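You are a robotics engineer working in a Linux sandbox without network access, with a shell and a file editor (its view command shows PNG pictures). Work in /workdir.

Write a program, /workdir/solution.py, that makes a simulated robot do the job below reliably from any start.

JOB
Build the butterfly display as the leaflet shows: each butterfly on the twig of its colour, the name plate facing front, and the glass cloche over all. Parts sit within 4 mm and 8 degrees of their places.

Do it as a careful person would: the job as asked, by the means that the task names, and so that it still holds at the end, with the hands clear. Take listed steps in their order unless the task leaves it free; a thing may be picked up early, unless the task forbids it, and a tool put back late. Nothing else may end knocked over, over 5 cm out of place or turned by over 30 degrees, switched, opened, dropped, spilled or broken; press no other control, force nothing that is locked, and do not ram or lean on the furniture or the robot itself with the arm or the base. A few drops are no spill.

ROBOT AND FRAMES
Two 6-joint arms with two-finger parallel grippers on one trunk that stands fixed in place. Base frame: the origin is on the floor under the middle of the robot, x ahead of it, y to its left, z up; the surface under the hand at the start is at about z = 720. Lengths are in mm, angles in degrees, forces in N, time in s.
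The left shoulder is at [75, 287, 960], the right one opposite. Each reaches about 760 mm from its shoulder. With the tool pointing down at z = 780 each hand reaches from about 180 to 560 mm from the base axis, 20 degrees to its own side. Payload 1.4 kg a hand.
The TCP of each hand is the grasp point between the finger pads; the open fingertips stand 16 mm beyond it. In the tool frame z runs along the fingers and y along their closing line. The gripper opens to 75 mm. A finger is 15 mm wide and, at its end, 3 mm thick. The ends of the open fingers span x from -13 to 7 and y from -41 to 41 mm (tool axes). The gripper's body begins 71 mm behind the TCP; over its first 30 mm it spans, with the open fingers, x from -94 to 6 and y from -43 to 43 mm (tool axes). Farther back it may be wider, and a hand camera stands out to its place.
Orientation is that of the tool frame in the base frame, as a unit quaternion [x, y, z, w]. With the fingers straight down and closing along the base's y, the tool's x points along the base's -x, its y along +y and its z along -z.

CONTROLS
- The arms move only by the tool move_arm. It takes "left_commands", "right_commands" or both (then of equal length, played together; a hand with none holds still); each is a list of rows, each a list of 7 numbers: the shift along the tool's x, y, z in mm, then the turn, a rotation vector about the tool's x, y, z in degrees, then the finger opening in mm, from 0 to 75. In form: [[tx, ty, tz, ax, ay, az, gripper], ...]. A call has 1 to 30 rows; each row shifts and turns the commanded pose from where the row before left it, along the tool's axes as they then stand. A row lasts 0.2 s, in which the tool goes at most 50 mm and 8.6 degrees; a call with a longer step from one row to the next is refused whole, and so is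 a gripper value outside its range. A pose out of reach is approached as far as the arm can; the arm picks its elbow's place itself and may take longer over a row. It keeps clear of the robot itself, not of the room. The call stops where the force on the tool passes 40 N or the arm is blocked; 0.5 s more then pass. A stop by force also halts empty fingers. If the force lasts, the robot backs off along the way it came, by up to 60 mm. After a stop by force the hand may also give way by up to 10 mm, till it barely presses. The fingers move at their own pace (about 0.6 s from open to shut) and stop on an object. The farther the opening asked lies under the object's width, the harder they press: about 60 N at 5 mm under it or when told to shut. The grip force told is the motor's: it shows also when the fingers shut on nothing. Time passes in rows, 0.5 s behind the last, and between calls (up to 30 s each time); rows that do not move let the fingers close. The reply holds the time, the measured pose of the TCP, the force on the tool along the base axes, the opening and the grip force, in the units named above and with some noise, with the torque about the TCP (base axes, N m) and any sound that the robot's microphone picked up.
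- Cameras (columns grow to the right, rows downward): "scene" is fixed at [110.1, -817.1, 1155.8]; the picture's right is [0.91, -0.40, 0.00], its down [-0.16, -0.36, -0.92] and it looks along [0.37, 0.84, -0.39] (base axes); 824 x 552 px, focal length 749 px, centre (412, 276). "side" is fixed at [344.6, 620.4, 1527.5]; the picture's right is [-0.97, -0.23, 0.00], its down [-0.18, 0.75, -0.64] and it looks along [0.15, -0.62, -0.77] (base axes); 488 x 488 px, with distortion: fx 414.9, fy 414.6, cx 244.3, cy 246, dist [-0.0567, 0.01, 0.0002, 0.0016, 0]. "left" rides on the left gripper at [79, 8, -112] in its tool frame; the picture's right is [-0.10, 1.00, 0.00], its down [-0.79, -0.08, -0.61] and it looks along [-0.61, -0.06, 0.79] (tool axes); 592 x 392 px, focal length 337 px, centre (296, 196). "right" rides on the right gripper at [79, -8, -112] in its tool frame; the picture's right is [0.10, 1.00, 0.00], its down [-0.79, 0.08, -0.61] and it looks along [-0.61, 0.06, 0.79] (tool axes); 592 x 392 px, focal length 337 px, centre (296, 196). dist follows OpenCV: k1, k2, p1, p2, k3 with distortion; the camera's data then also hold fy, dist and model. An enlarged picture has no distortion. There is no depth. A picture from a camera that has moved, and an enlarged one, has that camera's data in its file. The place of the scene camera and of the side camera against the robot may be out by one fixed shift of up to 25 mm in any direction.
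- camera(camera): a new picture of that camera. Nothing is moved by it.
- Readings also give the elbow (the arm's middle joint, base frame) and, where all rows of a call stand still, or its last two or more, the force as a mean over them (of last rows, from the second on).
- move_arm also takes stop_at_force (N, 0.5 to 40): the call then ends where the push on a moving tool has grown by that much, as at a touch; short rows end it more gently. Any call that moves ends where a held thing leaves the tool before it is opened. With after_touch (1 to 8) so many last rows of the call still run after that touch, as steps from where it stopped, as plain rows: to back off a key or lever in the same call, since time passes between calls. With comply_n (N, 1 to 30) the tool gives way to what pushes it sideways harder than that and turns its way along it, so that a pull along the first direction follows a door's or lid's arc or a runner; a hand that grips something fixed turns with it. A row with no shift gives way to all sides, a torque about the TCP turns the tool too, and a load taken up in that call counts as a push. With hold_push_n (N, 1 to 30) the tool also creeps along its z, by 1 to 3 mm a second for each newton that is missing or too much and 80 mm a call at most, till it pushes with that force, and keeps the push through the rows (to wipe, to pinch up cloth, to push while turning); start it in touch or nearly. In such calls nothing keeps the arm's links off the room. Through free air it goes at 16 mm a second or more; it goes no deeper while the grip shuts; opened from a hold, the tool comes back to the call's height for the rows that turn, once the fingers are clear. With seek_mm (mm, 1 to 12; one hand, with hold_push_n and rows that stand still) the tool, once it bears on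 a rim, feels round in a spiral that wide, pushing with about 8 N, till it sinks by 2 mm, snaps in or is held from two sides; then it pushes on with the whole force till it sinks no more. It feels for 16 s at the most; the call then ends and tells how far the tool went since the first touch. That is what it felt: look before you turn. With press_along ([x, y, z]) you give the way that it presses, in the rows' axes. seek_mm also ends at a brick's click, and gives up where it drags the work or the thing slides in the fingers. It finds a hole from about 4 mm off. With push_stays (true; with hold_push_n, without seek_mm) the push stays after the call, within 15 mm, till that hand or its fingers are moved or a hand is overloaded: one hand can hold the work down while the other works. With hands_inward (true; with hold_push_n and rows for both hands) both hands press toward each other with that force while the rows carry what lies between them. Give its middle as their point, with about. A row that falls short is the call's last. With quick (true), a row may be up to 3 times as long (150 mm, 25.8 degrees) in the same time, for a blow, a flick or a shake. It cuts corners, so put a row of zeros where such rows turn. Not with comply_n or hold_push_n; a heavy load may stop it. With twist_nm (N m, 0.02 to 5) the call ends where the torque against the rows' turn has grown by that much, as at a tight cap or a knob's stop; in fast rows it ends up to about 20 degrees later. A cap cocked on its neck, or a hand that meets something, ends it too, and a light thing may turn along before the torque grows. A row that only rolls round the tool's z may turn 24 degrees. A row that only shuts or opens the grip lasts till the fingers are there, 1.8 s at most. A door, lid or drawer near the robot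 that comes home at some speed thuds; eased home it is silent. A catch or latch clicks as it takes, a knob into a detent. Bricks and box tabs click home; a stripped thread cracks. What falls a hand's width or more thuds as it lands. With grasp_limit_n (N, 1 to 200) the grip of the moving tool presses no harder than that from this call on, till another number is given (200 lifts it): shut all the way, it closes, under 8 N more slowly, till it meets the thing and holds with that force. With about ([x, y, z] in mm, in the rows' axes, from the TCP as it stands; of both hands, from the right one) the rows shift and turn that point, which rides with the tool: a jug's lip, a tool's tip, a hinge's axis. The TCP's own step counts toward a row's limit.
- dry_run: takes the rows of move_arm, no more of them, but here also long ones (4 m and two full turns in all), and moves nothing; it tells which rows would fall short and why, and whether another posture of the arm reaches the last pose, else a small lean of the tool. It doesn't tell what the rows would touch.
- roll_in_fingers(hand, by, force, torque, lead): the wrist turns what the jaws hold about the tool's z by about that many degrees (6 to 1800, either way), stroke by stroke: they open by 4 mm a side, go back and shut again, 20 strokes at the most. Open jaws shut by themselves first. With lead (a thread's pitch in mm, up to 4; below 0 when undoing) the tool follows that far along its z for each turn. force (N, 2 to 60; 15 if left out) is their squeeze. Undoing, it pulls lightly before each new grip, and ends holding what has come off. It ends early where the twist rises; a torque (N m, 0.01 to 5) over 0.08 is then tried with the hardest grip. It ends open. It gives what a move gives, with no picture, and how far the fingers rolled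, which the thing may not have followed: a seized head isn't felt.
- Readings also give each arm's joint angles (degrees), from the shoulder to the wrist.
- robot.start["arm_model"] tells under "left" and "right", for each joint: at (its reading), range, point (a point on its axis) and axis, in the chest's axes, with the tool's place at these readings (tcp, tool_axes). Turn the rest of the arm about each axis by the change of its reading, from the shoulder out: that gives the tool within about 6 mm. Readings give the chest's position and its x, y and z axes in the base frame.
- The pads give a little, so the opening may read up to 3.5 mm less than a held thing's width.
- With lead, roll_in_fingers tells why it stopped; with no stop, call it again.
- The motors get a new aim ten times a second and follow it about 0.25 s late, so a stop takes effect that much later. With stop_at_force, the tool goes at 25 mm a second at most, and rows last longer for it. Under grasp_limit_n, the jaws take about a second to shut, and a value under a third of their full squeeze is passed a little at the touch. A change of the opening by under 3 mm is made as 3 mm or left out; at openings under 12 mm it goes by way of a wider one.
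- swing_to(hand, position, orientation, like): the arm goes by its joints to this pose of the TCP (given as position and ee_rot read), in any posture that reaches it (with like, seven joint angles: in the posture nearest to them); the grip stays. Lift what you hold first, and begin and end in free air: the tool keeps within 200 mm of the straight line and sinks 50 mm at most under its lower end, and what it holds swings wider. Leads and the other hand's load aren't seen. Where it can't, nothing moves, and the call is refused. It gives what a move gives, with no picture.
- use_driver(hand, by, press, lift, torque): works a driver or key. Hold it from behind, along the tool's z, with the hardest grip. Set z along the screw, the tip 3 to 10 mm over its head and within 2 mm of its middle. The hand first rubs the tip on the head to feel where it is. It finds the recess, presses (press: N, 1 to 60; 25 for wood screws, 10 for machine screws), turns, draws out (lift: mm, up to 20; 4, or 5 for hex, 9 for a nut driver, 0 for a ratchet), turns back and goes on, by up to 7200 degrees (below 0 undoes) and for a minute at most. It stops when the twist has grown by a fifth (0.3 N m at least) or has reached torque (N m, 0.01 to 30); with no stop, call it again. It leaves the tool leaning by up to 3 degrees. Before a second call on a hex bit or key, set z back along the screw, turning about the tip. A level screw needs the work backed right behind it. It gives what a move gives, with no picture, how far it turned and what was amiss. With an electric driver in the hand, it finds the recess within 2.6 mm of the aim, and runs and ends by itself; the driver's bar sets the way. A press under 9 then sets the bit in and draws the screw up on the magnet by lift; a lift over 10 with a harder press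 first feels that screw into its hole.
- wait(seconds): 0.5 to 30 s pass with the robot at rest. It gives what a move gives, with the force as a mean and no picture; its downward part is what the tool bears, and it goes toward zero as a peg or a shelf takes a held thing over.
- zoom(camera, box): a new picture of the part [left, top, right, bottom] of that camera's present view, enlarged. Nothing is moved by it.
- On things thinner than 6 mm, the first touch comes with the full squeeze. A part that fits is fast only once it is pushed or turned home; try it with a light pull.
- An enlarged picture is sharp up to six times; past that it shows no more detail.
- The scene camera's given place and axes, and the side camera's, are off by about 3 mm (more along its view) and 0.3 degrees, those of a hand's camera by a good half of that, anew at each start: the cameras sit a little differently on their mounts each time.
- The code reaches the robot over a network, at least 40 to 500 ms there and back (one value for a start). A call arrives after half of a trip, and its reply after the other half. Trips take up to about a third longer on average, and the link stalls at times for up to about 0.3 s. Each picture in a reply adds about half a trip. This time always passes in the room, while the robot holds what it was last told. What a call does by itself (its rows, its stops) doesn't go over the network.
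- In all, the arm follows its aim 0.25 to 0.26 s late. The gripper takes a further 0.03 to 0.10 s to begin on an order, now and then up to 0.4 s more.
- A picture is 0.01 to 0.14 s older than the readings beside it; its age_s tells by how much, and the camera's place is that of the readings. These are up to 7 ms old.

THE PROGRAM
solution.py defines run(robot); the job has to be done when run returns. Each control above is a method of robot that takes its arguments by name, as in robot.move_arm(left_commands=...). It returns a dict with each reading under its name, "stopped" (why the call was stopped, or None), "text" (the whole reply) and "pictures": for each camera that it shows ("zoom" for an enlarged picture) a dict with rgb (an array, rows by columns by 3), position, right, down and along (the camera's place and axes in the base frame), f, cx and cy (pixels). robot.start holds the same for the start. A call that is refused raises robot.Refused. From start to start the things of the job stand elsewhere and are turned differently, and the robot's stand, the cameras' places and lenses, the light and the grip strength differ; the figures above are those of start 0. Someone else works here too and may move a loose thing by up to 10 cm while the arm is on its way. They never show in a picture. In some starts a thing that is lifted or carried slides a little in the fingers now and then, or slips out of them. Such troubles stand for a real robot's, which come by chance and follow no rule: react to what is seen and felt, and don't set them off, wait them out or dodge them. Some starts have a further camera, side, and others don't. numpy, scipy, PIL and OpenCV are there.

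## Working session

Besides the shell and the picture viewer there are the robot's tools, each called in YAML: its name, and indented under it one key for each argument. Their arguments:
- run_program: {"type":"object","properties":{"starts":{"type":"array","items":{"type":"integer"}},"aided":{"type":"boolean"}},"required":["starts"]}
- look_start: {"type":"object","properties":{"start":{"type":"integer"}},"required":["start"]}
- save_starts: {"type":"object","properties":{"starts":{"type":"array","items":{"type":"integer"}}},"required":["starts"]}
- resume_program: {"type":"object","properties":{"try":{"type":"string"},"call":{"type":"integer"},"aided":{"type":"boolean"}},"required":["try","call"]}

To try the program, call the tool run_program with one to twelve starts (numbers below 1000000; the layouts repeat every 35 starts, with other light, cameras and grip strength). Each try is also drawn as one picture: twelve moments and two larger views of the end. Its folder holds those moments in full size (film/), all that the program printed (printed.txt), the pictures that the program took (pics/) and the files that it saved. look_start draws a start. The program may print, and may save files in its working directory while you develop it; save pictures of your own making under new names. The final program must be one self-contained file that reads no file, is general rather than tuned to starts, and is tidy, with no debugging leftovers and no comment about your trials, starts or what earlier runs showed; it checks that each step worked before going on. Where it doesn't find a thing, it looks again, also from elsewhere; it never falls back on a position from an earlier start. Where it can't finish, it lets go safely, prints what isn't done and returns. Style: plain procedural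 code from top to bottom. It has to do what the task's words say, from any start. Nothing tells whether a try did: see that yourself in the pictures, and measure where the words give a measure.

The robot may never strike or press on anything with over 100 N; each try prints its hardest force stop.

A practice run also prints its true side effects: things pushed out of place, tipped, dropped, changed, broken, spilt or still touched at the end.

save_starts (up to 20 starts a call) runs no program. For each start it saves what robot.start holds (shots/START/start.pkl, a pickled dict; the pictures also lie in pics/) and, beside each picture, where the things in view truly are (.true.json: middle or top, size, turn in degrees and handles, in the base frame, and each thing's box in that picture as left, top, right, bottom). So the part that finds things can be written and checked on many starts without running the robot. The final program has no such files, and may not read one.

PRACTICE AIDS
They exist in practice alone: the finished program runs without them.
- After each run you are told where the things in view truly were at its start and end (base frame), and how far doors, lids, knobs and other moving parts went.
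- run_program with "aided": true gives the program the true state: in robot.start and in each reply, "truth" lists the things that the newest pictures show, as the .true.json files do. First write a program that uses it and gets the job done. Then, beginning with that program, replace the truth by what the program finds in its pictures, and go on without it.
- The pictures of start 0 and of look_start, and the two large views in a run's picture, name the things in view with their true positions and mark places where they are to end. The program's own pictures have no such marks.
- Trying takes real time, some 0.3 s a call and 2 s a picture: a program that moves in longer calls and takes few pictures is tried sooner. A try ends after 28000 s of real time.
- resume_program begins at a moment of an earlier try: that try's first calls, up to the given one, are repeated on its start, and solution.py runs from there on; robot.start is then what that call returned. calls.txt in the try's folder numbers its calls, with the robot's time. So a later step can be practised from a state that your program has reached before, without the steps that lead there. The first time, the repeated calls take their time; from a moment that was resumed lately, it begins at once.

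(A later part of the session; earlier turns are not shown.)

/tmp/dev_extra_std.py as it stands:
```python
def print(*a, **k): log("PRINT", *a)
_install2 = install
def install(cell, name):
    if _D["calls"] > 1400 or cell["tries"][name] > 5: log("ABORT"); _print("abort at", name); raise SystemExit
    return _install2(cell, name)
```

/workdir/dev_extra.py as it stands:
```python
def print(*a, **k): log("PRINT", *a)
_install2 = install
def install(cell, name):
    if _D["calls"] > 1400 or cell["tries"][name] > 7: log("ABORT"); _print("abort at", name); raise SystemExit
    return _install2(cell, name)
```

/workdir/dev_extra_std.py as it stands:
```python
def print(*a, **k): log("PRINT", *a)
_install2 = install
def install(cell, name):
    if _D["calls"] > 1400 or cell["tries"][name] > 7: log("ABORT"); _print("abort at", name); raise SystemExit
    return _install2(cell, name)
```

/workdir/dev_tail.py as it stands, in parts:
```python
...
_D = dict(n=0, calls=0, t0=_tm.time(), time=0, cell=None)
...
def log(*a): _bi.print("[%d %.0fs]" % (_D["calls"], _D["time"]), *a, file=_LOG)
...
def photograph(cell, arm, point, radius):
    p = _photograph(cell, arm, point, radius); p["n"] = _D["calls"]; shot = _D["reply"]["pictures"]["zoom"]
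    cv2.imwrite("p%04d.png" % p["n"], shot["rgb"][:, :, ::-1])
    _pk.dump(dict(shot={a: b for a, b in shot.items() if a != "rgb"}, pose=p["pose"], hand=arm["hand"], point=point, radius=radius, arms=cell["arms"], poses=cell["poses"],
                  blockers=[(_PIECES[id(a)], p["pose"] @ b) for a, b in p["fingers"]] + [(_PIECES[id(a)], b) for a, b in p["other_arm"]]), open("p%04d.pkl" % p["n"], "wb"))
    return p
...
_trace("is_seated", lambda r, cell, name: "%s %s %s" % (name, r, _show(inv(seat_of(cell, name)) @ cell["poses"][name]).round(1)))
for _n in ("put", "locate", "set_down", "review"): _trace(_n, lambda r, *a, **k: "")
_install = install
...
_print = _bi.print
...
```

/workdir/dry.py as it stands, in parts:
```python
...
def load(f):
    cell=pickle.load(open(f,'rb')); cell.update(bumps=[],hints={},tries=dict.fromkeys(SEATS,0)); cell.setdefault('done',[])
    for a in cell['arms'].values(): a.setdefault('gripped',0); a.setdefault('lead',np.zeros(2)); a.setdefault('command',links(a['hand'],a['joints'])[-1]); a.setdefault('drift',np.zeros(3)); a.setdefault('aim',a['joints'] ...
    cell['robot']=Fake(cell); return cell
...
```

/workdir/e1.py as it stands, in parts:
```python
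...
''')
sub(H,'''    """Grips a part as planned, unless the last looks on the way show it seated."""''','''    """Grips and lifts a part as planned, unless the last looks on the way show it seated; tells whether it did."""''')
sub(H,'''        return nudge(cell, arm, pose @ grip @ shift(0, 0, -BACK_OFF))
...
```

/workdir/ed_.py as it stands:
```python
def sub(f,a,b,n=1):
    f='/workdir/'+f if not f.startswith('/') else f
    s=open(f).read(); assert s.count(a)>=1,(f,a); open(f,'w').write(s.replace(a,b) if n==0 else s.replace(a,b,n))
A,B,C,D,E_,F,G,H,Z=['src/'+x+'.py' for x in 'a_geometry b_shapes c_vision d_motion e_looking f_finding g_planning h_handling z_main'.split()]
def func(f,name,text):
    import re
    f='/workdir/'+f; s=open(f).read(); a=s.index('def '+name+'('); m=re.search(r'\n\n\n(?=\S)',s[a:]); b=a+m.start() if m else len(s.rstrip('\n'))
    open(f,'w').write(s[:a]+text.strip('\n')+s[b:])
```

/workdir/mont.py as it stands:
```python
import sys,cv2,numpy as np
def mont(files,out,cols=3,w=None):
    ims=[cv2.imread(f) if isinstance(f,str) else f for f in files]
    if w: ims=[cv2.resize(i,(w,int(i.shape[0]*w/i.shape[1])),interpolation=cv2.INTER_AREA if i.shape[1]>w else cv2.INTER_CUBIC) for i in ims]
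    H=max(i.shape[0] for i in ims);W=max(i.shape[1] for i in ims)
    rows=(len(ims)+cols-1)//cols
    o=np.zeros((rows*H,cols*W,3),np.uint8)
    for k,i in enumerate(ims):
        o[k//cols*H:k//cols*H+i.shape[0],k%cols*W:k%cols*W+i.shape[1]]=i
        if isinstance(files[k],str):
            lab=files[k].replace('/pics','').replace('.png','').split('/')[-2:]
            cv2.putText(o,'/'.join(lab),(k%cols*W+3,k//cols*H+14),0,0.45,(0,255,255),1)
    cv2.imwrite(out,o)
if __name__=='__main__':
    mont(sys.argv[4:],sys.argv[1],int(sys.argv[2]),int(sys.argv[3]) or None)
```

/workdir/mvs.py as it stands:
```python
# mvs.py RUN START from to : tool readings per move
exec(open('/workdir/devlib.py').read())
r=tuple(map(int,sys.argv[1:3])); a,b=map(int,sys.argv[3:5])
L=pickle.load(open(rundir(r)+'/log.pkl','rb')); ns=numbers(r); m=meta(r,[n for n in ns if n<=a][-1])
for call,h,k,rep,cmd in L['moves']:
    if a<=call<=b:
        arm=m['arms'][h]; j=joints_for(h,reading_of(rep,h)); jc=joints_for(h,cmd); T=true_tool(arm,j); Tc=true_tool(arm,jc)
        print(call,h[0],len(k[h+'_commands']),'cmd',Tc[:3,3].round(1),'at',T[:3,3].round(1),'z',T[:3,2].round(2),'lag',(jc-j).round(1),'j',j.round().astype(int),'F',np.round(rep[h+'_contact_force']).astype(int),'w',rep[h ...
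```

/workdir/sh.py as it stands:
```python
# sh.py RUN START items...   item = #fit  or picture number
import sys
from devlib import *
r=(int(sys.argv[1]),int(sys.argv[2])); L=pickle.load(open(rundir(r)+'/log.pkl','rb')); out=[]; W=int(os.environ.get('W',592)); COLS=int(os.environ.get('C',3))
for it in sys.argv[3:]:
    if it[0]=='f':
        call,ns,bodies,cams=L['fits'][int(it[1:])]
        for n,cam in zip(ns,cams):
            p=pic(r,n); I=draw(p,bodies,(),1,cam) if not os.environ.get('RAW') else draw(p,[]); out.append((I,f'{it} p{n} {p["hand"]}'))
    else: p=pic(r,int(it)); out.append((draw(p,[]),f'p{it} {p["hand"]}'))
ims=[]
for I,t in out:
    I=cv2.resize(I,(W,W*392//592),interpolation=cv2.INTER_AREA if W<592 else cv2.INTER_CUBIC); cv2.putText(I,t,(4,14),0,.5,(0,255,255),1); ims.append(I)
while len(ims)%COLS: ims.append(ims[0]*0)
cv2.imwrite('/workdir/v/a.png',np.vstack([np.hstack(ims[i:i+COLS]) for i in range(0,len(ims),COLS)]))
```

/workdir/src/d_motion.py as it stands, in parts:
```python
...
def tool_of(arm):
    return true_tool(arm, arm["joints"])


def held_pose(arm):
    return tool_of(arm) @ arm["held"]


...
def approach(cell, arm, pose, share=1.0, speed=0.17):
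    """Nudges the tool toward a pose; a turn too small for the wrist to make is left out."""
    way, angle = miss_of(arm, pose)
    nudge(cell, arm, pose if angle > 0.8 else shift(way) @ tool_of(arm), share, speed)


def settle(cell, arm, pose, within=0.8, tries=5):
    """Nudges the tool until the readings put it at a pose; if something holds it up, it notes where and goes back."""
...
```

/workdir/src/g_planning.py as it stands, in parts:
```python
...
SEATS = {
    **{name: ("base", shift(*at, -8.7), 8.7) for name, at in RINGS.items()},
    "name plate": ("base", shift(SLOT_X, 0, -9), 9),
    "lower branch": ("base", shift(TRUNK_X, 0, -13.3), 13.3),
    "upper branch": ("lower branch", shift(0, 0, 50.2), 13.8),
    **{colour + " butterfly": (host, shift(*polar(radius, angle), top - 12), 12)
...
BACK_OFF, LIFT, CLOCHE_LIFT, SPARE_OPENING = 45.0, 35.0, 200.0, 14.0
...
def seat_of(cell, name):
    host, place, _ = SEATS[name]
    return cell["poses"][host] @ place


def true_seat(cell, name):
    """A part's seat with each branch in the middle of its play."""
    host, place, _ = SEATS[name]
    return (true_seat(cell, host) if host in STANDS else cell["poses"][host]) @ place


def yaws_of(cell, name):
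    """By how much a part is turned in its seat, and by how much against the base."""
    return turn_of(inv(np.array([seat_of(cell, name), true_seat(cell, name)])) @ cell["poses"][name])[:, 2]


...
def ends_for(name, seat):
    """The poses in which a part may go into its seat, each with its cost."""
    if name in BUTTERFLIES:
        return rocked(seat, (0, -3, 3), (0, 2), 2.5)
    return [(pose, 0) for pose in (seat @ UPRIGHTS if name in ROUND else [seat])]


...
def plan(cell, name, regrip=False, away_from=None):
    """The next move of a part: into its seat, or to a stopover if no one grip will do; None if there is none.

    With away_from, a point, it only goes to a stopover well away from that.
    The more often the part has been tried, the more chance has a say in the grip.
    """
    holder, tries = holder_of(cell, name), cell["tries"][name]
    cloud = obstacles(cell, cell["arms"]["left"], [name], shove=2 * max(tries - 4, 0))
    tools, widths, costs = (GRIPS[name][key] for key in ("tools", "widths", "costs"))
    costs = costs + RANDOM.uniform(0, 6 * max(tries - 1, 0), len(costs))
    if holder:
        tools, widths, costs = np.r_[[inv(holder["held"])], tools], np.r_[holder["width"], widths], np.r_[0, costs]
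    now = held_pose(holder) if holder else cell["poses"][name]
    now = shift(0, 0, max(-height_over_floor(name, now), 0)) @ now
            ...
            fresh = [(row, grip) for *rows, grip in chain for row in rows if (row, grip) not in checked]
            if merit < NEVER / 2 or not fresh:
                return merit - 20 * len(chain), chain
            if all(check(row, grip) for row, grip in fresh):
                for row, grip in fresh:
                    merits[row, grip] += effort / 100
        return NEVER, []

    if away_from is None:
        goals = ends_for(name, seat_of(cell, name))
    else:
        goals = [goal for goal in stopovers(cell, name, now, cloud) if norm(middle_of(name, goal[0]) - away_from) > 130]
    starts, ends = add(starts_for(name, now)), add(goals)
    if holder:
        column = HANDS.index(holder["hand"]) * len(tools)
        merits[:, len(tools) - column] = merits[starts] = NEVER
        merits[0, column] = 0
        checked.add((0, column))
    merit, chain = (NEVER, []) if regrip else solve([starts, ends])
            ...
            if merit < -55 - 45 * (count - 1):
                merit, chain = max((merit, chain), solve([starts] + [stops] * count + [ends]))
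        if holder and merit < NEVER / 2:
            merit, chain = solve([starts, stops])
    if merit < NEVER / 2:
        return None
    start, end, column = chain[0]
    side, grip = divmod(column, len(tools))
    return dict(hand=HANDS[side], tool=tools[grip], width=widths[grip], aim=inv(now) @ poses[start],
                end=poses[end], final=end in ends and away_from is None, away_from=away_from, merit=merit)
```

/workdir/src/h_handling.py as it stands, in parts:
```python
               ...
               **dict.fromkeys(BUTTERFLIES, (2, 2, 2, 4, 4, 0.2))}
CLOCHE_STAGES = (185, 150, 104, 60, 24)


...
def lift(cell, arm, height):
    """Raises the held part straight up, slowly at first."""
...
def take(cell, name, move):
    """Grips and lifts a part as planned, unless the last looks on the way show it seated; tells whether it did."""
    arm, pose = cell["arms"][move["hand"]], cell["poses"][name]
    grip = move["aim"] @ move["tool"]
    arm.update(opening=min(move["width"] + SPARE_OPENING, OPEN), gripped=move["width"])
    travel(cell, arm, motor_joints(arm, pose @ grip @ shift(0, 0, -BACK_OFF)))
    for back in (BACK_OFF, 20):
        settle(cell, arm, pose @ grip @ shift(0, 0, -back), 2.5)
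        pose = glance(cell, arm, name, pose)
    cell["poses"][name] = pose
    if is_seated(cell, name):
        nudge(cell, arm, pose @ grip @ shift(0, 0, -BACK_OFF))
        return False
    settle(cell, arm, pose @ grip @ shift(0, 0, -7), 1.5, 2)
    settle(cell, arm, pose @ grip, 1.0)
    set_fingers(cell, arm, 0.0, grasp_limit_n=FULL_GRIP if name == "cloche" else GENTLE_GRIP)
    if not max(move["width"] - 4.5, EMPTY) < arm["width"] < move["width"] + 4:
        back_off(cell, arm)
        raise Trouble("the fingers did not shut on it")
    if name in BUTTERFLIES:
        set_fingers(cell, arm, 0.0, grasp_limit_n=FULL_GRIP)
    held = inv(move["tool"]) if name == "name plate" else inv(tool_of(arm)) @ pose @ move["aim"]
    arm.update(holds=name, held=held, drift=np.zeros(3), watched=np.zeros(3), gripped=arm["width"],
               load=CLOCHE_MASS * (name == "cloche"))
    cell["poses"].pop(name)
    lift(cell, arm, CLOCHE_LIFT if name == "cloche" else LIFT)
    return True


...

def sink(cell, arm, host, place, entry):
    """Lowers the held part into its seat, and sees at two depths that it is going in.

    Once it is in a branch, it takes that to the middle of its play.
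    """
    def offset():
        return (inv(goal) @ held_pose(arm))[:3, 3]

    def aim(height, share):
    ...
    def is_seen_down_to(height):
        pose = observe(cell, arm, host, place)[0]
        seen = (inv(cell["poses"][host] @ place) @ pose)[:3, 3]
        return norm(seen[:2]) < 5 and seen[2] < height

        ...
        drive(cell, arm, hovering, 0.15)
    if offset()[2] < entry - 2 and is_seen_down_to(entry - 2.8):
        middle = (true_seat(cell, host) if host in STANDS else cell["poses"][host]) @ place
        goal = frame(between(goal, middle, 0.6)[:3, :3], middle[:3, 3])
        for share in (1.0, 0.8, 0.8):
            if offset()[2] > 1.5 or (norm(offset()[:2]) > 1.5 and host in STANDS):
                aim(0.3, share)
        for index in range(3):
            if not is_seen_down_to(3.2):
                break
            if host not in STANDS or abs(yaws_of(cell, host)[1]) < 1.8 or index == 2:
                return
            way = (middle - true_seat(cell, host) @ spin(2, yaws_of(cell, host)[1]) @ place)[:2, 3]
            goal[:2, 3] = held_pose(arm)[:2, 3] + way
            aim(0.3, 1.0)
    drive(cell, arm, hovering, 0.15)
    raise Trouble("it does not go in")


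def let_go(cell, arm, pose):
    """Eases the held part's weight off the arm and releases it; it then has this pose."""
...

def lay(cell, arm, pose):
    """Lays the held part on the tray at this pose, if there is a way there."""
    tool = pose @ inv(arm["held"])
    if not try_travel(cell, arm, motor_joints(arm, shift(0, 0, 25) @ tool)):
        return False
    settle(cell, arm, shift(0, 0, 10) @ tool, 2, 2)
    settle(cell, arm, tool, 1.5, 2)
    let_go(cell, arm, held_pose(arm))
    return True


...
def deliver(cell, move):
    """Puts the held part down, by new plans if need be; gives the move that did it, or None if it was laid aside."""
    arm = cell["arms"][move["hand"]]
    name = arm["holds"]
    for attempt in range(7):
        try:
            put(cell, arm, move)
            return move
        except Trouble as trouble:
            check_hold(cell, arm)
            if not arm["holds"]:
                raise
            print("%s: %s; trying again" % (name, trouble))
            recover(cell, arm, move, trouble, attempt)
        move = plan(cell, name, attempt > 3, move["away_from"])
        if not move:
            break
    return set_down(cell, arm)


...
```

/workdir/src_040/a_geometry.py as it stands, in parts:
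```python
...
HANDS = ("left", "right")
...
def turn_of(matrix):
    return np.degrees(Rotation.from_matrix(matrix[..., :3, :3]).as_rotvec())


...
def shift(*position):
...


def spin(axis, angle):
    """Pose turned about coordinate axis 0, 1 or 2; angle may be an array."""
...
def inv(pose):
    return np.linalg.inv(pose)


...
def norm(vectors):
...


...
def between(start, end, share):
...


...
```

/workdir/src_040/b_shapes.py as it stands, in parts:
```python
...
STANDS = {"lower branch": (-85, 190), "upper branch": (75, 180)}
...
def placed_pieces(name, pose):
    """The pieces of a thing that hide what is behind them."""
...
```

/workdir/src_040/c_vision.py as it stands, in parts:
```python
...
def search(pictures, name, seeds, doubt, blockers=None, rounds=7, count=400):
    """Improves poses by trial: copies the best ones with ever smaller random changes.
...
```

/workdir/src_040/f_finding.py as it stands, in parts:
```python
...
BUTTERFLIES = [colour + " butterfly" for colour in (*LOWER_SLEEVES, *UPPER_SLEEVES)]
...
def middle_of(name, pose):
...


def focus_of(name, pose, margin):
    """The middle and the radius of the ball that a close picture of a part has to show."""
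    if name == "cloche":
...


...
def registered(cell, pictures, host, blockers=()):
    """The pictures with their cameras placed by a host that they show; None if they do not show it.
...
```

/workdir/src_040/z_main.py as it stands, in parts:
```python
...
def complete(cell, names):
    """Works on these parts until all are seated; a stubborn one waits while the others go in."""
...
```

```bash
cd /workdir && export OMP_NUM_THREADS=1 && python3 mvs.py 45 286 589 603; W=520 C=3 python3 sh.py 45 286 591 593 603 604 608 610
```

```text
589 l 7 cmd [44.  21.1 74.6] at [44.5 21.  77.2] z [ 0.02 -0.78 -0.63] lag [ 0.1  0.4 -0.1  0.1 -0.4  0.4] j [-16  56  60  39 -46  65] F [-11   2   0] w 26.0 
591 l 6 cmd [44.  -0.4 57.5] at [44.3  1.5 60. ] z [ 0.02 -0.78 -0.63] lag [-0.2  0.1  0.5 -0.9 -0.1 -0.2] j [-18  58  60  36 -45  62] F [-1  1  0] w 26.0 
592 l 3 cmd [43.8 -2.5 58.7] at [44.2 -0.6 60.1] z [ 0.02 -0.78 -0.63] lag [-0.2  0.   0.4 -0.7 -0.  -0.2] j [-18  58  60  35 -45  62] F [ 0  0 -1] w 26.0 
594 l 4 cmd [ 43.1 -12.8  49.6] at [ 43.5 -11.1  52.3] z [ 0.02 -0.78 -0.63] lag [-0.2  0.   0.7 -1.1  0.  -0.4] j [-19  59  59  33 -45  61] F [-3  1  0] w 26.0 
595 l 3 cmd [ 43.4 -18.1  44.8] at [ 43.9 -16.5  48.2] z [ 0.02 -0.78 -0.63] lag [-0.1  0.2  0.5 -1.  -0.1 -0.4] j [-20  60  59  32 -44  60] F [-1  1  1] w 26.0 
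596 l 2 cmd [ 43.4 -18.1  44.8] at [ 44.6 -16.6  44.9] z [ 0.02 -0.78 -0.63] lag [-0.1  0.1 -0.2  0.3 -0.2  0.2] j [-20  60  60  31 -44  60] F [-1  0  1] w 10.9 
597 l 2 cmd [ 43.4 -18.1  44.8] at [ 44.6 -16.6  44.9] z [ 0.02 -0.78 -0.63] lag [-0.1  0.1 -0.2  0.3 -0.2  0.2] j [-20  60  60  31 -44  60] F [-1  0  0] w 10.9 
598 l 6 cmd [ 44.1 -18.3  66.5] at [ 43.4 -16.   60.1] z [ 0.02 -0.77 -0.63] lag [-0.  -0.3 -0.6  0.5 -0.6  0.1] j [-20  59  59  34 -44  60] F [ 2 -1 -1] w 10.9 
599 l 4 cmd [ 44.9 -18.7  86.8] at [ 44.1 -17.1  78.9] z [ 0.02 -0.78 -0.63] lag [ 0.  -0.5 -0.4  0.4 -0.6  0.2] j [-20  58  56  37 -45  59] F [0 0 0] w 10.9 
600 l 3 cmd [ 44.2 -16.4  76. ] at [ 44.6 -14.3  76.5] z [-0.01 -0.76 -0.65] lag [-0.2  0.1 -0.  -0.2 -0.1  0.3] j [-20  59  53  42 -44  67] F [-11   3  -1] w 10.9 
601 l 3 cmd [ 43.6 -18.7  68.8] at [ 43.9 -17.6  70.7] z [-0.01 -0.76 -0.65] lag [-0.1  0.4 -0.2 -0.1 -0.2 -0.1] j [-20  59  54  40 -44  67] F [1 0 1] w 10.9 
602 r 10 cmd [ -76.6 -119.8  183.4] at [ -77.2 -120.3  186.7] z [ 0.44  0.32 -0.84] lag [ 0.   0.3  0.3 -0.5  0.1 -0.1] j [29 21 90 39  6 -7] F [-3 -3 -1] w 74.9 Traceback (most recent call last):
  File "/workdir/sh.py", line 10, in <module>
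    else: p=pic(r,int(it)); out.append((draw(p,[]),f'p{it} {p["hand"]}'))
            ~~~^^^^^^^^^^^
  File "/workdir/devlib.py", line 32, in pic
    m=meta(r,n); rgb=cv2.imread(f'{rundir(r)}/p{n:04d}.png')[:,:,::-1]
  File "/workdir/devlib.py", line 28, in meta
    m=pickle.load(open(f'{rundir(r)}/p{n:04d}.pkl','rb'))
                  ~~~~^^^^^^^^^^^^^^^^^^^^^^^^^^^^^^^^^^
FileNotFoundError: [Errno 2] No such file or directory: '/workdir/runs/045_start286/p0591.pkl'
```

View /workdir/v/a.png

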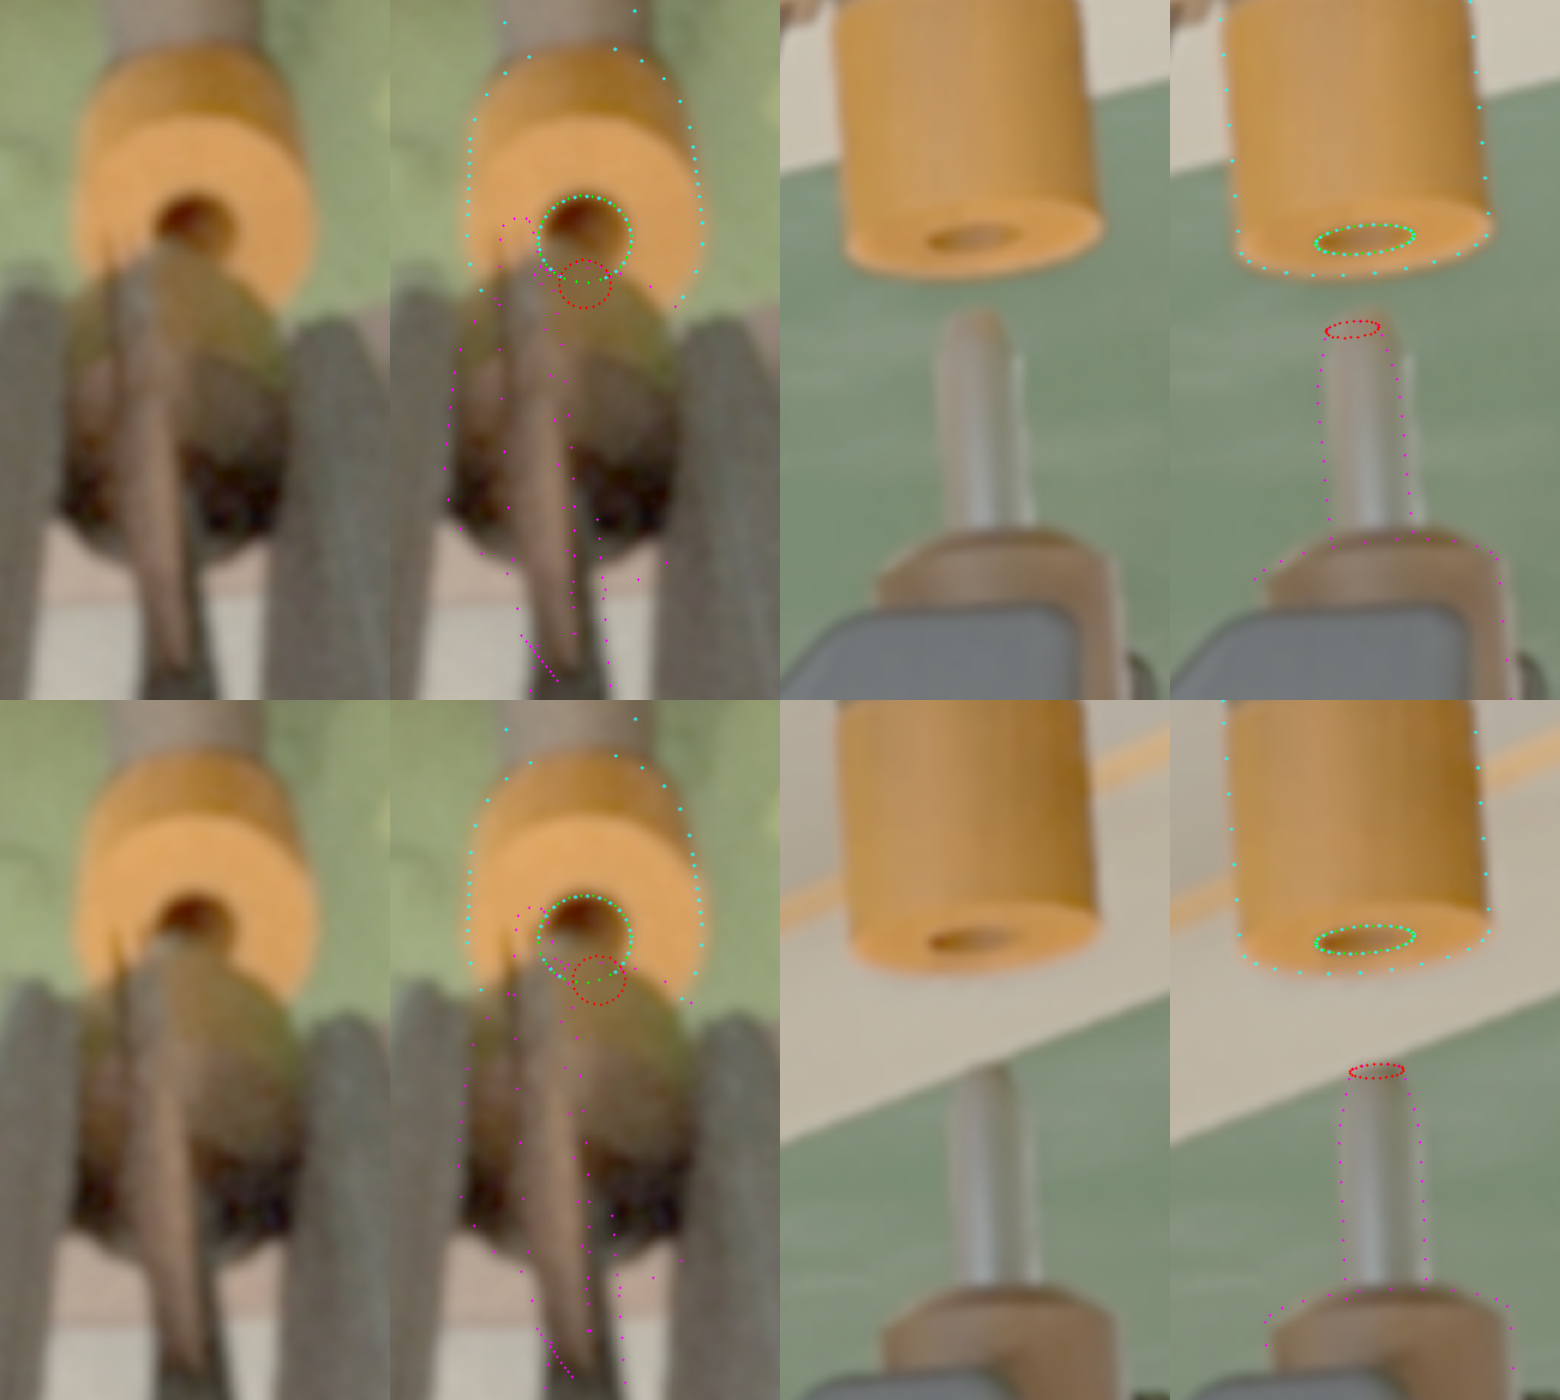

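```bash
cd /workdir && export OMP_NUM_THREADS=1 && W=520 C=3 python3 sh.py 45 286 593 603 604 && echo ok
```

```text
ok
```

View /workdir/v/a.png

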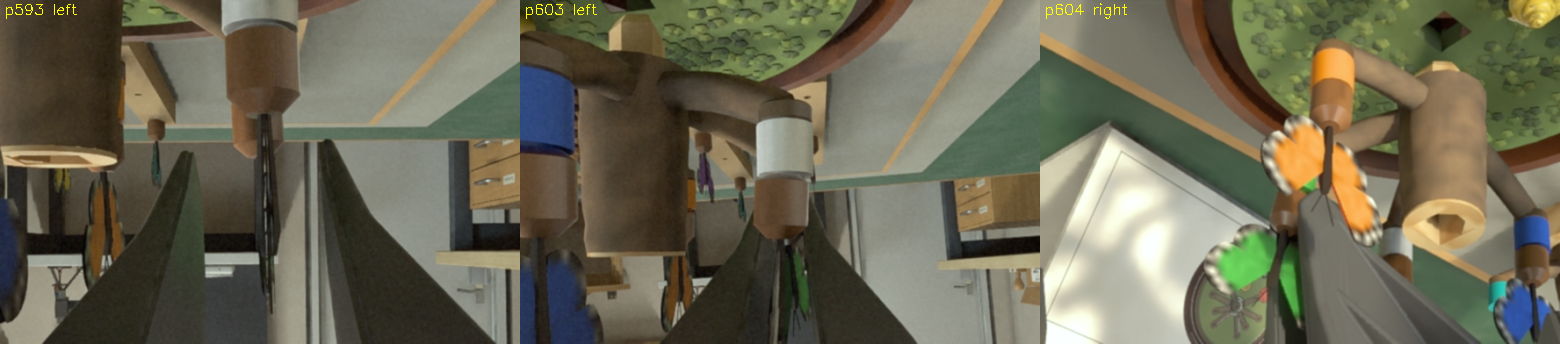

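```bash
cd /workdir && export OMP_NUM_THREADS=1 && python3 - <<'E'
import glob,re,collections,numpy as np
for f in sorted(glob.glob('runs/*/log.txt')):
    run=f.split('/')[1]
    if int(run[:3])<25: continue
    name=''; obs=[]; L=open(f).read().split('\n'); near=False
    for i,l in enumerate(L):
        m=re.search(r'\] plan (.*?) merit',l)
        if m: name=m[1]; obs=[]; stop='STOP' in l; pl=l
        m=re.search(r'is_seated .*? (True|False) \[(.*?)\]',l)
        if m: e=np.array(m[2].split(),float); near=np.abs(e[:3]).max()<10
        m=re.search(r'observe off \[(.*?)\]',l)
        if m: obs.append(np.array(m[1].split(),float))
        nxt=lambda: [re.sub(r'.*branch','',x)[:60] for x in L[i:i+12] if 'registered' in x][:1]
        if '] take width' in l and near and 'butterfly' in name: print('RETAKE',run,l[:30],name[:6],e,re.search(r'(left|right).*?p-?\d+',pl)[0],nxt())
        if '] sink' in l and 'TROUBLE' in l and not stop and 'butterfly' in name and any(x[2]<9.5 for x in obs): print('IN',run,l[:12],name[:6],[x[:3].tolist() for x in obs if x[2]<9.5],nxt())
E
```

```text
RETAKE 026_start24 [850 1252s] take width 10.6 (3 purple [ 0.4  0.6 -2.5 -1.9  2.5  9.1] right [ 0 -1 20] y-90 p-15 [' s0.76 tilt 0.2 yaw -0.3 [ 0.3 -1.   0.3] [ 1.  -1.8  1.7] (']
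RETAKE 027_start40 [446 673s] take width 10.5 (29 green  [ 1.5 -1.8 -3.  -1.7 -2.6 61. ] left [ 0  2 19] y-79 p50 [' s0.85 tilt 0.6 yaw -4.4 [ 2.2 -2.5 -1.2] [1.9 0.3 0.5] (0.1']
RETAKE 027_start47 [624 959s] take width 10.6 (23 pink b [-0.7  1.8 -0.8  1.9 -2.1  5.5] right [ 0 -1 20] y79 p40 [' s0.86 tilt 0.2 yaw 0.3 [ 0.5 -1.   0.9] [ 0.6 -0.1  1.6] (0']
IN 032_start54 [890 1538s]  orange [[0.5, 0.1, 6.5], [0.5, -2.4, 3.9]] ['[896 1556s] registered #237 [895, 896] tray s0.90 tilt 0.0 y']
RETAKE 033_start93 [694 1039s] take width 10.6 (1 yellow [ 0.9 -0.9 -0.1 -0.3  0.3  5.9] left [ 0  1 20] y-90 p20 [' s0.83 tilt 0.2 yaw 0.2 [-0.7 -0.8  1.4] [ 0.4 -0.   0.6] (0']
RETAKE 034_start88 [670 940s] take width 10.4 (22 orange [-2.   1.8  0.7 -6.7 -7.6  3.4] right [ 0 -1 20] y-90 p-20 [' s0.80 tilt 0.3 yaw -4.2 [-1.6  2.9  0.4] [ 0.4 -0.1  0.7] (']
RETAKE 035_start110 [553 763s] take width 25.4 (12 orange [-1.2  0.7  1.5  0.1 -3.9  4.7] right [ 0 -1 20] y-90 p-20 ['[563 781s] registered #185 [556, 558, 561, 563] base s0.83 t']
IN 035_start115 [465 682s] s green  [[-0.5, 0.3, 0.2], [-0.4, 0.4, 0.1], [0.5, 0.3, 5.9]] [' s0.81 tilt 0.7 yaw -2.0 [-0.9 -0.  -0.5] [ 0.7 -0.8  1. ] (']
RETAKE 035_start123 [432 701s] take width 10.5 (17 blue b [ 0.4  3.1 -2.  -0.2 -0.5 -7.1] right [ 0 -1 19] y79 p45 [' s0.87 tilt 0.4 yaw 2.4 [-1.1  1.1  1.3] [ 1.  -0.6  1. ] (0']
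IN 035_start123 [736 1155s]  pink b [[0.8, 0.5, 9.4]] [' s0.86 tilt 0.1 yaw 0.4 [-0.9  1.4 -0.2] [0.3 1.9 1.4] (0.1s']
RETAKE 035_start123 [816 1272s] take width 10.5 (2 yellow [ 2.2 -2.9 -1.5 -2.8 -1.2 38.5] left [ 0  1 19] y-79 p45 [' s0.84 tilt 0.2 yaw 3.7 [0.3 2.  1.6] [0.5 0.9 1.4] (0.1s)']
RETAKE 036_start161 [533 826s] take width 10.6 (15 white  [ 0.2  0.6 -0.9  0.4  3.4 -5.2] right [ 0  0 18] y79 p35 [' s0.78 tilt 0.6 yaw 0.2 [0.5 0.6 1.2] [ 0.9 -0.5  0.7] (0.1s']
IN 042_start151 [701 1250s]  purple [[0.1, -0.4, 5.2], [7.2, -0.3, -2.5]] [' s0.76 tilt 0.2 yaw -0.3 [-0.5 -0.  -0.5] [ 0.4 -1.   1. ] (']
RETAKE 043_start228 [799 1254s] take width 10.5 (2 orange [-4.9  2.5 -0.4  1.   0.8 14. ] right [ 0 -1 20] y-101 p-20 [' s0.75 tilt 1.6 yaw -3.5 [ 5.4 -2.5  0.6] [ 1.7 -0.5  1.1] (']
IN 045_start286 [375 564s] s blue b [[0.5, 0.0, 9.3]] [' s0.80 tilt 0.7 yaw 0.3 [0.8 0.1 0.2] [ 2.  -0.6  0. ] (0.4s']
IN 045_start286 [444 649s] s white  [[-0.7, -0.4, 4.0], [0.5, 0.1, 3.4]] [' s0.83 tilt 0.4 yaw -0.3 [ 0.3 -0.4 -0.5] [ 1.2 -1.1  0.2] (']
RETAKE 045_start286 [599 861s] take width 10.9 (19 green  [-0.3 -0.2 -1.4 -1.   3.5  5.3] left [ 0  0 18] y-90 p50 [' NONE (0.8s)']
```

```bash
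cd /workdir && export OMP_NUM_THREADS=1 && cat > finals.py <<'E'
from devlib import *
for d in sorted(glob.glob('runs/04[0-9]_*')+glob.glob('runs/03[3-6]_*')):
    cps=sorted(glob.glob(d+'/cp*.pkl'))
    if not cps: continue
    c=pickle.load(open(cps[-1],'rb'))
    if len(c['done'])<15: continue
    e={n:norm((middle_of(n,c['poses'][n])-middle_of(n,true_seat(c,n)))[:2]) for n in BUTTERFLIES}
    w=max(e,key=e.get); print(d[5:8]+'/'+d[14:],'%.1f %s L%.1f U%.1f'%(e[w],w[:3],yaws_of(c,'lower branch')[1],yaws_of(c,'upper branch')[1]),end=' | ')
E
python3 finals.py
```

```text
033/79 2.4 blu L0.1 U0.3 | 033/86 4.4 blu L-0.8 U-1.1 | 033/87 2.5 blu L-1.0 U-1.3 | 033/89 1.9 red L-0.3 U-0.3 | 033/90 2.7 pin L-1.5 U0.5 | 033/93 2.4 gre L0.5 U-0.3 | 034/70 2.2 blu L0.7 U0.5 | 034/73 2.5 whi L-0.2 U-0.3 | 034/77 2.3 whi L1.0 U-0.4 | 034/83 3.1 pin L0.8 U0.8 | 034/88 2.5 blu L-0.4 U0.2 | 035/106 1.9 whi L0.4 U0.2 | 035/110 2.1 yel L-0.2 U0.1 | 035/115 2.1 pin L-0.8 U1.0 | 035/123 2.2 gre L1.3 U1.1 | 035/74 2.3 pin L-0.1 U-0.4 | 036/142 2.3 ora L-1.1 U0.4 | 036/148 2.7 pur L-0.8 U-0.2 | 036/152 2.5 blu L-0.8 U0.8 | 036/157 2.5 pin L0.1 U1.1 | 036/161 2.6 whi L0.1 U-0.4 | 040/194 2.3 pin L-0.4 U0.3 | 040/211 2.6 blu L-1.1 U0.8 | 040/220 3.4 blu L-0.3 U0.1 | 040/267 2.8 pin L-1.4 U0.7 | 042/151 2.1 whi L0.0 U-0.4 | 042/176 4.0 blu L2.1 U0.7 | 042/184 1.8 pur L-0.4 U0.1 | 042/188 2.2 yel L-1.3 U-0.1 | 042/222 2.5 pur L-0.3 U0.1 | 042/260 2.7 blu L-0.8 U-0.6 | 043/194 2.4 gre L0.1 U-0.2 | 043/224 2.4 pin L-1.0 U1.3 | 043/228 3.6 whi L-1.1 U1.4 | 043/247 2.5 pur L-0.2 U0.1 | 043/254 2.5 pur L-0.5 U-0.2 | 043/269 3.3 pin L0.3 U1.4 | 045/280 2.6 pin L-0.8 U0.6 | 045/283 2.9 pur L0.2 U0.1 | 045/284 2.4 pin L-1.6 U-0.5 | 045/285 3.3 red L-0.2 U1.6 | 045/287 2.3 whi L0.7 U0.1 | 
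```

```bash
cd /workdir && cp -r src src_045 && cat > /tmp/e.py <<'E'
import sys; sys.path.insert(0,'/workdir')
from ed_ import *
sub(G,'''    With away_from, a point, it only goes to a stopover well away from that.
    The more often''','''    With away_from, a point, it only goes to a stopover well away from that.
    A butterfly that is in its sleeve already may be turned there by a part of the way.
    The more often''')
sub(G,'''    if away_from is None:
        goals = ends_for(name, seat_of(cell, name))
''','''    in_sleeve = name in BUTTERFLIES and not holder and norm((now - seat_of(cell, name))[:3, 3]) < 8
    if away_from is None:
        goals = ends_for(name, seat_of(cell, name))
        goals += [(between(seat_of(cell, name), now, left), 60 * left) for left in (0.4, 0.7) if in_sleeve]
''')
sub(G,'''    return dict(hand=HANDS[side], tool=tools[grip], width=widths[grip], aim=inv(now) @ poses[start],
                end=poses[end], final=end in ends and away_from is None, away_from=away_from, merit=merit)''',
'''    return dict(hand=HANDS[side], tool=tools[grip], width=widths[grip], aim=inv(now) @ poses[start],
                start=poses[start], end=poses[end], final=end in ends and away_from is None,
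                in_place=end in ends and in_sleeve, away_from=away_from, merit=merit)''')
sub(H,'''    """Grips and lifts a part as planned, unless''','''    """Grips a part as planned, unless''')
sub(H,'''    cell["poses"].pop(name)
    lift(cell, arm, CLOCHE_LIFT if name == "cloche" else LIFT)
    return True''','''    cell["poses"].pop(name)
    return True''')
sub(H,'''def sink(cell, arm, host, place, entry):''','''def way_to_middle(cell, host, place):
    """How a place on a branch has to shift for the branch to come to the middle of its play."""
    middle = true_seat(cell, host)
    return ((middle - middle @ spin(2, yaws_of(cell, host)[1])) @ place)[:2, 3]


def sink(cell, arm, host, place, entry):''')
sub(H,'''            if not is_seen_down_to(3.2):
                break
            if host not in STANDS or abs(yaws_of(cell, host)[1]) < 1.8 or index == 2:
                return
            way = (middle - true_seat(cell, host) @ spin(2, yaws_of(cell, host)[1]) @ place)[:2, 3]
            goal[:2, 3] = held_pose(arm)[:2, 3] + way
''','''            if not is_seen_down_to(6 if arm["holds"] in BUTTERFLIES else 3.2):
                break
            if host not in STANDS or abs(yaws_of(cell, host)[1]) < BRANCH_LEEWAY or index == 2:
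                return
            goal[:2, 3] = held_pose(arm)[:2, 3] + way_to_middle(cell, host, place)
''')
sub(H,'''CLOCHE_STAGES = (185, 150, 104, 60, 24)
''','''CLOCHE_STAGES, BRANCH_LEEWAY = (185, 150, 104, 60, 24), 1.8
''')
sub(H,'''def lay(cell, arm, pose):''','''def straighten(cell, arm, move):
    """Turns a butterfly that is gripped in its sleeve, and lets go; lifting it could draw the branch out."""
    name, start = arm["holds"], held_pose(arm)
    (host, place, _), change = SEATS[name], inv(move["start"]) @ move["end"]
    try:
        for share in np.linspace(0, 1, int(norm(turn_of(change)) / 8) + 2)[1:]:
            settle(cell, arm, between(start, start @ change, share) @ inv(arm["held"]), 0.8, 4 if share == 1 else 1)
        for _ in range(2):
            picture = photograph(cell, arm, *focus_of(host, cell["poses"][host], 5))
            seen = registered(cell, [picture], host, placed_pieces(name, held_pose(arm)))
            if not seen or abs(yaws_of(cell, host)[1]) < BRANCH_LEEWAY:
                break
            approach(cell, arm, shift(*way_to_middle(cell, host, place), 0) @ tool_of(arm))
    finally:
        let_go(cell, arm, move["end"])


def lay(cell, arm, pose):''')
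sub(H,'''    """Puts the held part down, by new plans if need be; gives the move that did it, or None if it was laid aside."""
    arm = cell["arms"][move["hand"]]
    name = arm["holds"]
''','''    """Moves the gripped part, by new plans if need be; gives the move that did it, or None if it was laid aside."""
    arm = cell["arms"][move["hand"]]
    name = arm["holds"]
    if move["in_place"]:
        straighten(cell, arm, move)
        return move
    lift(cell, arm, CLOCHE_LIFT if name == "cloche" else LIFT)
''')
E
python3 /tmp/e.py; sed -i 's/for _n in ("put", "locate", "set_down", "review")/for _n in ("put", "locate", "set_down", "review", "straighten")/' dev_tail.py; awk 'length>120 {print FILENAME": "FNR": "length}' src/*.py; python3 build.py resume 45 286 583 until=upper
```

```text
2526 lines
```

resume_program:
  try: "045_start286"
  call: 583

```text
start 286: the program ran to its end; ended at 872 s after 20 calls; force stops 0; side effects: none; picture: runs/046_start286/film.png
truly, at the start (base frame, mm): round cloche base middle [522.0, 50.0, 747.0], turned -90.0 degrees; lower branch middle [480.0, 218.0, 754.0], turned 174.0 degrees; blue butterfly middle [502.0, -210.0, 763.0], turned -90.0 degrees; orange butterfly middle [577.0, -240.0, 763.0], turned -90.0 degrees; white butterfly middle [427.0, -255.0, 763.0], turned -90.0 degrees; green butterfly middle [577.0, -90.0, 763.0], turned -90.0 degrees; upper branch middle [594.0, 230.0, 768.0], turned -90.0 degrees; yellow butterfly middle [427.0, -330.0, 763.0], turned -90.0 degrees; red butterfly middle [577.0, -165.0, 763.0], turned -90.0 degrees; pink butterfly middle [427.0, -180.0, 763.0], turned -90.0 degrees; teal butterfly middle [502.0, -285.0, 763.0], turned -90.0 degrees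; purple butterfly middle [502.0, -135.0, 763.0], turned -90.0 degrees; snail shell middle [371.0, 370.0, 744.0], turned -114.0 degrees; toadstool middle [464.0, 381.0, 750.0], turned -7.0 degrees; fir cone middle [453.0, 532.0, 742.0], turned -151.0 degrees; butterfly name plate middle [382.0, 50.0, 748.0], turned -90.0 degrees
truly, at the end (base frame, mm): round cloche base middle [522.0, 50.0, 747.0], turned -90.0 degrees; lower branch middle [542.0, 49.0, 784.0], turned -91.0 degrees; blue butterfly middle [528.0, 102.0, 816.0], turned -88.0 degrees; orange butterfly middle [525.0, -4.0, 816.0], turned -88.0 degrees; white butterfly middle [568.0, 73.0, 816.0], turned -89.0 degrees; green butterfly middle [568.0, 24.0, 816.0], turned -85.0 degrees; upper branch middle [594.0, 230.0, 768.0], turned -90.0 degrees; yellow butterfly middle [427.0, -330.0, 763.0], turned -90.0 degrees; red butterfly middle [577.0, -165.0, 763.0], turned -90.0 degrees; pink butterfly middle [427.0, -180.0, 763.0], turned -90.0 degrees; teal butterfly middle [502.0, -285.0, 763.0], turned -90.0 degrees; purple butterfly middle [502.0, -135.0, 763.0], turned -90.0 degrees; snail shell middle [488.0, 49.0, 773.0], turned 5.0 degrees; toadstool middle [488.0, 93.0, 778.0], turned -65.0 degrees; fir cone middle [488.0, 7.0, 779.0], turned 140.0 degrees; butterfly name plate middle [463.0, 49.0, 771.0], turned -90.0 degrees
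abort at upper branch
```

```bash
cd /workdir && export OMP_NUM_THREADS=1; cut -c1-150 runs/046_start286/log.txt | grep -v match; python3 mvs.py 46 286 593 603; grep "=====" runs/043_start228/log.txt | sed -n 9,16p | tr '\n' ' '; grep "=====" runs/035_start123/log.txt | tail -9 | tr '\n' ' '
```

```text
[583 0s] ===== green butterfly
[588 838s] registered #0 [586, 588] lower branch s0.84 tilt 0.5 yaw -1.0 [1.1 0.3 0.4] [ 1.1 -0.3  0.2] (0.1s)
[588 838s] locate  (7.6s)
[588 838s] is_seated green butterfly True [-0.1 -0.2 -0.3 -1.   3.4  5.3] (0.0s)
[598 856s] follow_base [0. 0. 0. 0. 0. 0.] fit [-0.2  0.   0.   0.   0.  -0.1] s0.83 (0.1s)
[598 856s] registered #2 [591, 593, 596, 598] base s0.82 tilt 0.0 yaw 0.0 [ 1.   0.5 -0.4] [ 0.3  0.1 -0.4] [-0.1 -0.4 -0.1] [-0.3  0.3 -0.7] (0.2s)
[598 856s] is_seated fir cone True [   2.5    0.4   -1.2    4.    -2.3 -110. ] (0.0s)
[598 856s] registered #4 [591, 593, 596, 598] base s0.81 tilt 0.0 yaw 0.0 [ 1.   0.4 -0.4] [ 0.3  0.  -0.5] [-0.1 -0.4 -0.2] [-0.3  0.3 -0.7] (0.2s)
[598 856s] is_seated snail True [-0.7 -0.   0.7  1.5  1.9 11.9] (0.0s)
[598 856s] registered #6 [591, 593, 596, 598] base s0.82 tilt 0.0 yaw 0.0 [ 1.   0.4 -0.4] [ 0.3  0.  -0.4] [-0.1 -0.4 -0.2] [-0.3  0.2 -0.7] (0.2s)
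[598 856s] is_seated toadstool True [-0.4  0.1 -0.1 -0.2 -0.1 40.3] (0.0s)
[598 856s] registered #8 [591, 593, 596, 598] base s0.82 tilt 0.0 yaw 0.0 [ 1.   0.5 -0.4] [ 0.3  0.  -0.4] [-0.1 -0.5 -0.1] [-0.3  0.3 -0.7] (0.2s)
[598 856s] is_seated name plate True [ 0.4 -0.7  0.1 -0.4  0.5  0.2] (0.0s)
[598 856s] registered #10 [591, 593, 596, 598] lower branch s0.76 tilt 0.4 yaw -1.2 [ 2.1 -0.5 -0.4] [ 1.6  0.1 -0.2] [1.  0.2 0.4] [ 1.   0.5 -0. ] (
[598 856s] is_seated blue butterfly True [ 0.4 -0.6  0.3 -0.5  2.8  2.2] (0.0s)
[598 856s] registered #12 [591, 593, 596, 598] lower branch s0.76 tilt 0.4 yaw -1.2 [ 2.  -0.4 -0.4] [ 1.6  0.2 -0.2] [1.  0.2 0.4] [1.  0.5 0. ] (1.0
[598 856s] is_seated white butterfly True [ 1.1 -0.1  0.1  2.3  1.7  2.1] (0.0s)
[598 856s] registered #14 [591, 593, 596, 598] lower branch s0.76 tilt 0.4 yaw -1.2 [ 2.  -0.4 -0.3] [ 1.6  0.1 -0.2] [1.  0.2 0.4] [ 1.   0.5 -0. ] (
[598 856s] is_seated orange butterfly True [-0.2  0.7  0.1  4.   0.5  3.4] (0.0s)
[598 856s] registered #16 [591, 593, 596, 598] lower branch s0.76 tilt 0.4 yaw -1.2 [ 2.  -0.4 -0.3] [ 1.6  0.1 -0.2] [1.  0.2 0.4] [0.9 0.5 0. ] (0.6
[598 856s] is_seated green butterfly False [-0.   0.2 -0.  -0.9  3.6  6.5] (0.0s)
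[598 856s] review  (21.1s)
[598 856s] ===== green butterfly
[603 872s] registered #18 [601, 603] lower branch s0.84 tilt 0.3 yaw -1.1 [1.2 0.2 0.2] [ 0.8 -0.9 -0.1] (0.1s)
[603 872s] locate  (11.5s)
[603 872s] is_seated green butterfly True [-0.1 -0.1 -0.2 -1.   3.5  5.4] (0.0s)
[603 872s] ABORT
[603 872s] PRINT calls 603 robot time 872 real 739 cpu 12 rss 168
594 l 10 cmd [-149.7  249.5  376.6] at [-149.1  248.9  375.9] z [ 0.59 -0.04 -0.81] lag [ 0.3 -0.4  0.4 -0.3 -0.3 -0. ] j [ 0 -8 77 70  0  0] F [-2 -1 -4] w 74.9 
595 r 12 cmd [-29.5 -97.3 153.4] at [-29.6 -97.9 156. ] z [ 0.16  0.52 -0.84] lag [ 0.  -0.2  1.  -1.1  0.2  0.1] j [ 24  41  65  53  26 -44] F [-4 -2  0] w 74.9 
597 r 9 cmd [-94.  -45.4 157.5] at [-93.8 -45.  155.5] z [ 0.5   0.22 -0.84] lag [ 0.  -0.5  0.4 -0.3 -0.2  0. ] j [40 29 85 36 -7 12] F [3 2 0] w 74.9 
599 r 12 cmd [-154.5 -348.9  393.8] at [-153.7 -347.8  394.2] z [ 0.68 -0.02 -0.73] lag [-0.1 -0.1  0.1  0.1 -0.1 -0.1] j [ 0 -8 78 70  0  0] F [3 1 5] w 74.9 
600 l 11 cmd [-30.7  -8.3 136.5] at [-31.3  -7.3 138.5] z [ 0.53 -0.1  -0.84] lag [-0.1  0.2  0.2 -0.5  0.2  0. ] j [-35  32  82  31  15 -14] F [-6  5 -2] w 74.9 
602 l 9 cmd [  6.4  42.6 137.8] at [  5.9  41.9 140.3] z [ 0.27 -0.48 -0.84] lag [ 0.1  0.4 -0.2  0.2 -0.2  0.4] j [-22  36  75  37 -18  39] F [-1  1  0] w 74.9 
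[432 719s] ===== green butterfly [485 793s] ===== orange butterfly [525 858s] ===== orange butterfly [716 1126s] ===== orange butterfly [780 1217s] ===== orange butterfly [863 1345s] ===== upper branch [910 1425s] ===== pink butterfly [951 1485s] ===== yellow butterfly [654 1027s] ===== upper branch [697 1093s] ===== pink butterfly [764 1185s] ===== yellow butterfly [801 1243s] ===== yellow butterfly [842 1305s] ===== purple butterfly [880 1361s] ===== teal butterfly [920 1420s] ===== red butterfly [978 1513s] ===== green butterfly [982 1525s] ===== cloche 
```

```bash
cd /workdir && cat > dev_extra_turn.py <<'E'
def print(*a, **k): log("PRINT", *a)
_install2 = install
_TURNS = {"upper branch": dict(green=-12, blue=25, white=-9, orange=40), "cloche": dict(pink=-10, yellow=35, purple=9, teal=-20, red=8, blue=-10, green=10)}
def install(cell, name):
    if _D["calls"] > 2400 or cell["tries"][name] > 7: log("ABORT"); _print("abort at", name); raise SystemExit
    turns = _TURNS.pop(name, {})
    for colour, angle in turns.items():
        n = colour + " butterfly"; seat = SEATS[n]
        for a in (angle, 0):
            log("TEST", n, a); SEATS[n] = (seat[0], seat[1] @ spin(2, a), seat[2])
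            cell["done"].remove(n); cell["tries"][n] = 1; complete(cell, [n])
    if turns: _review(cell)
    if name == "cloche": raise SystemExit
    return _install2(cell, name)
E
cp dev_extra_turn.py dev_extra.py; python3 build.py resume 45 286 583; cp dev_extra_std.py dev_extra.py
```

```text
2535 lines
```

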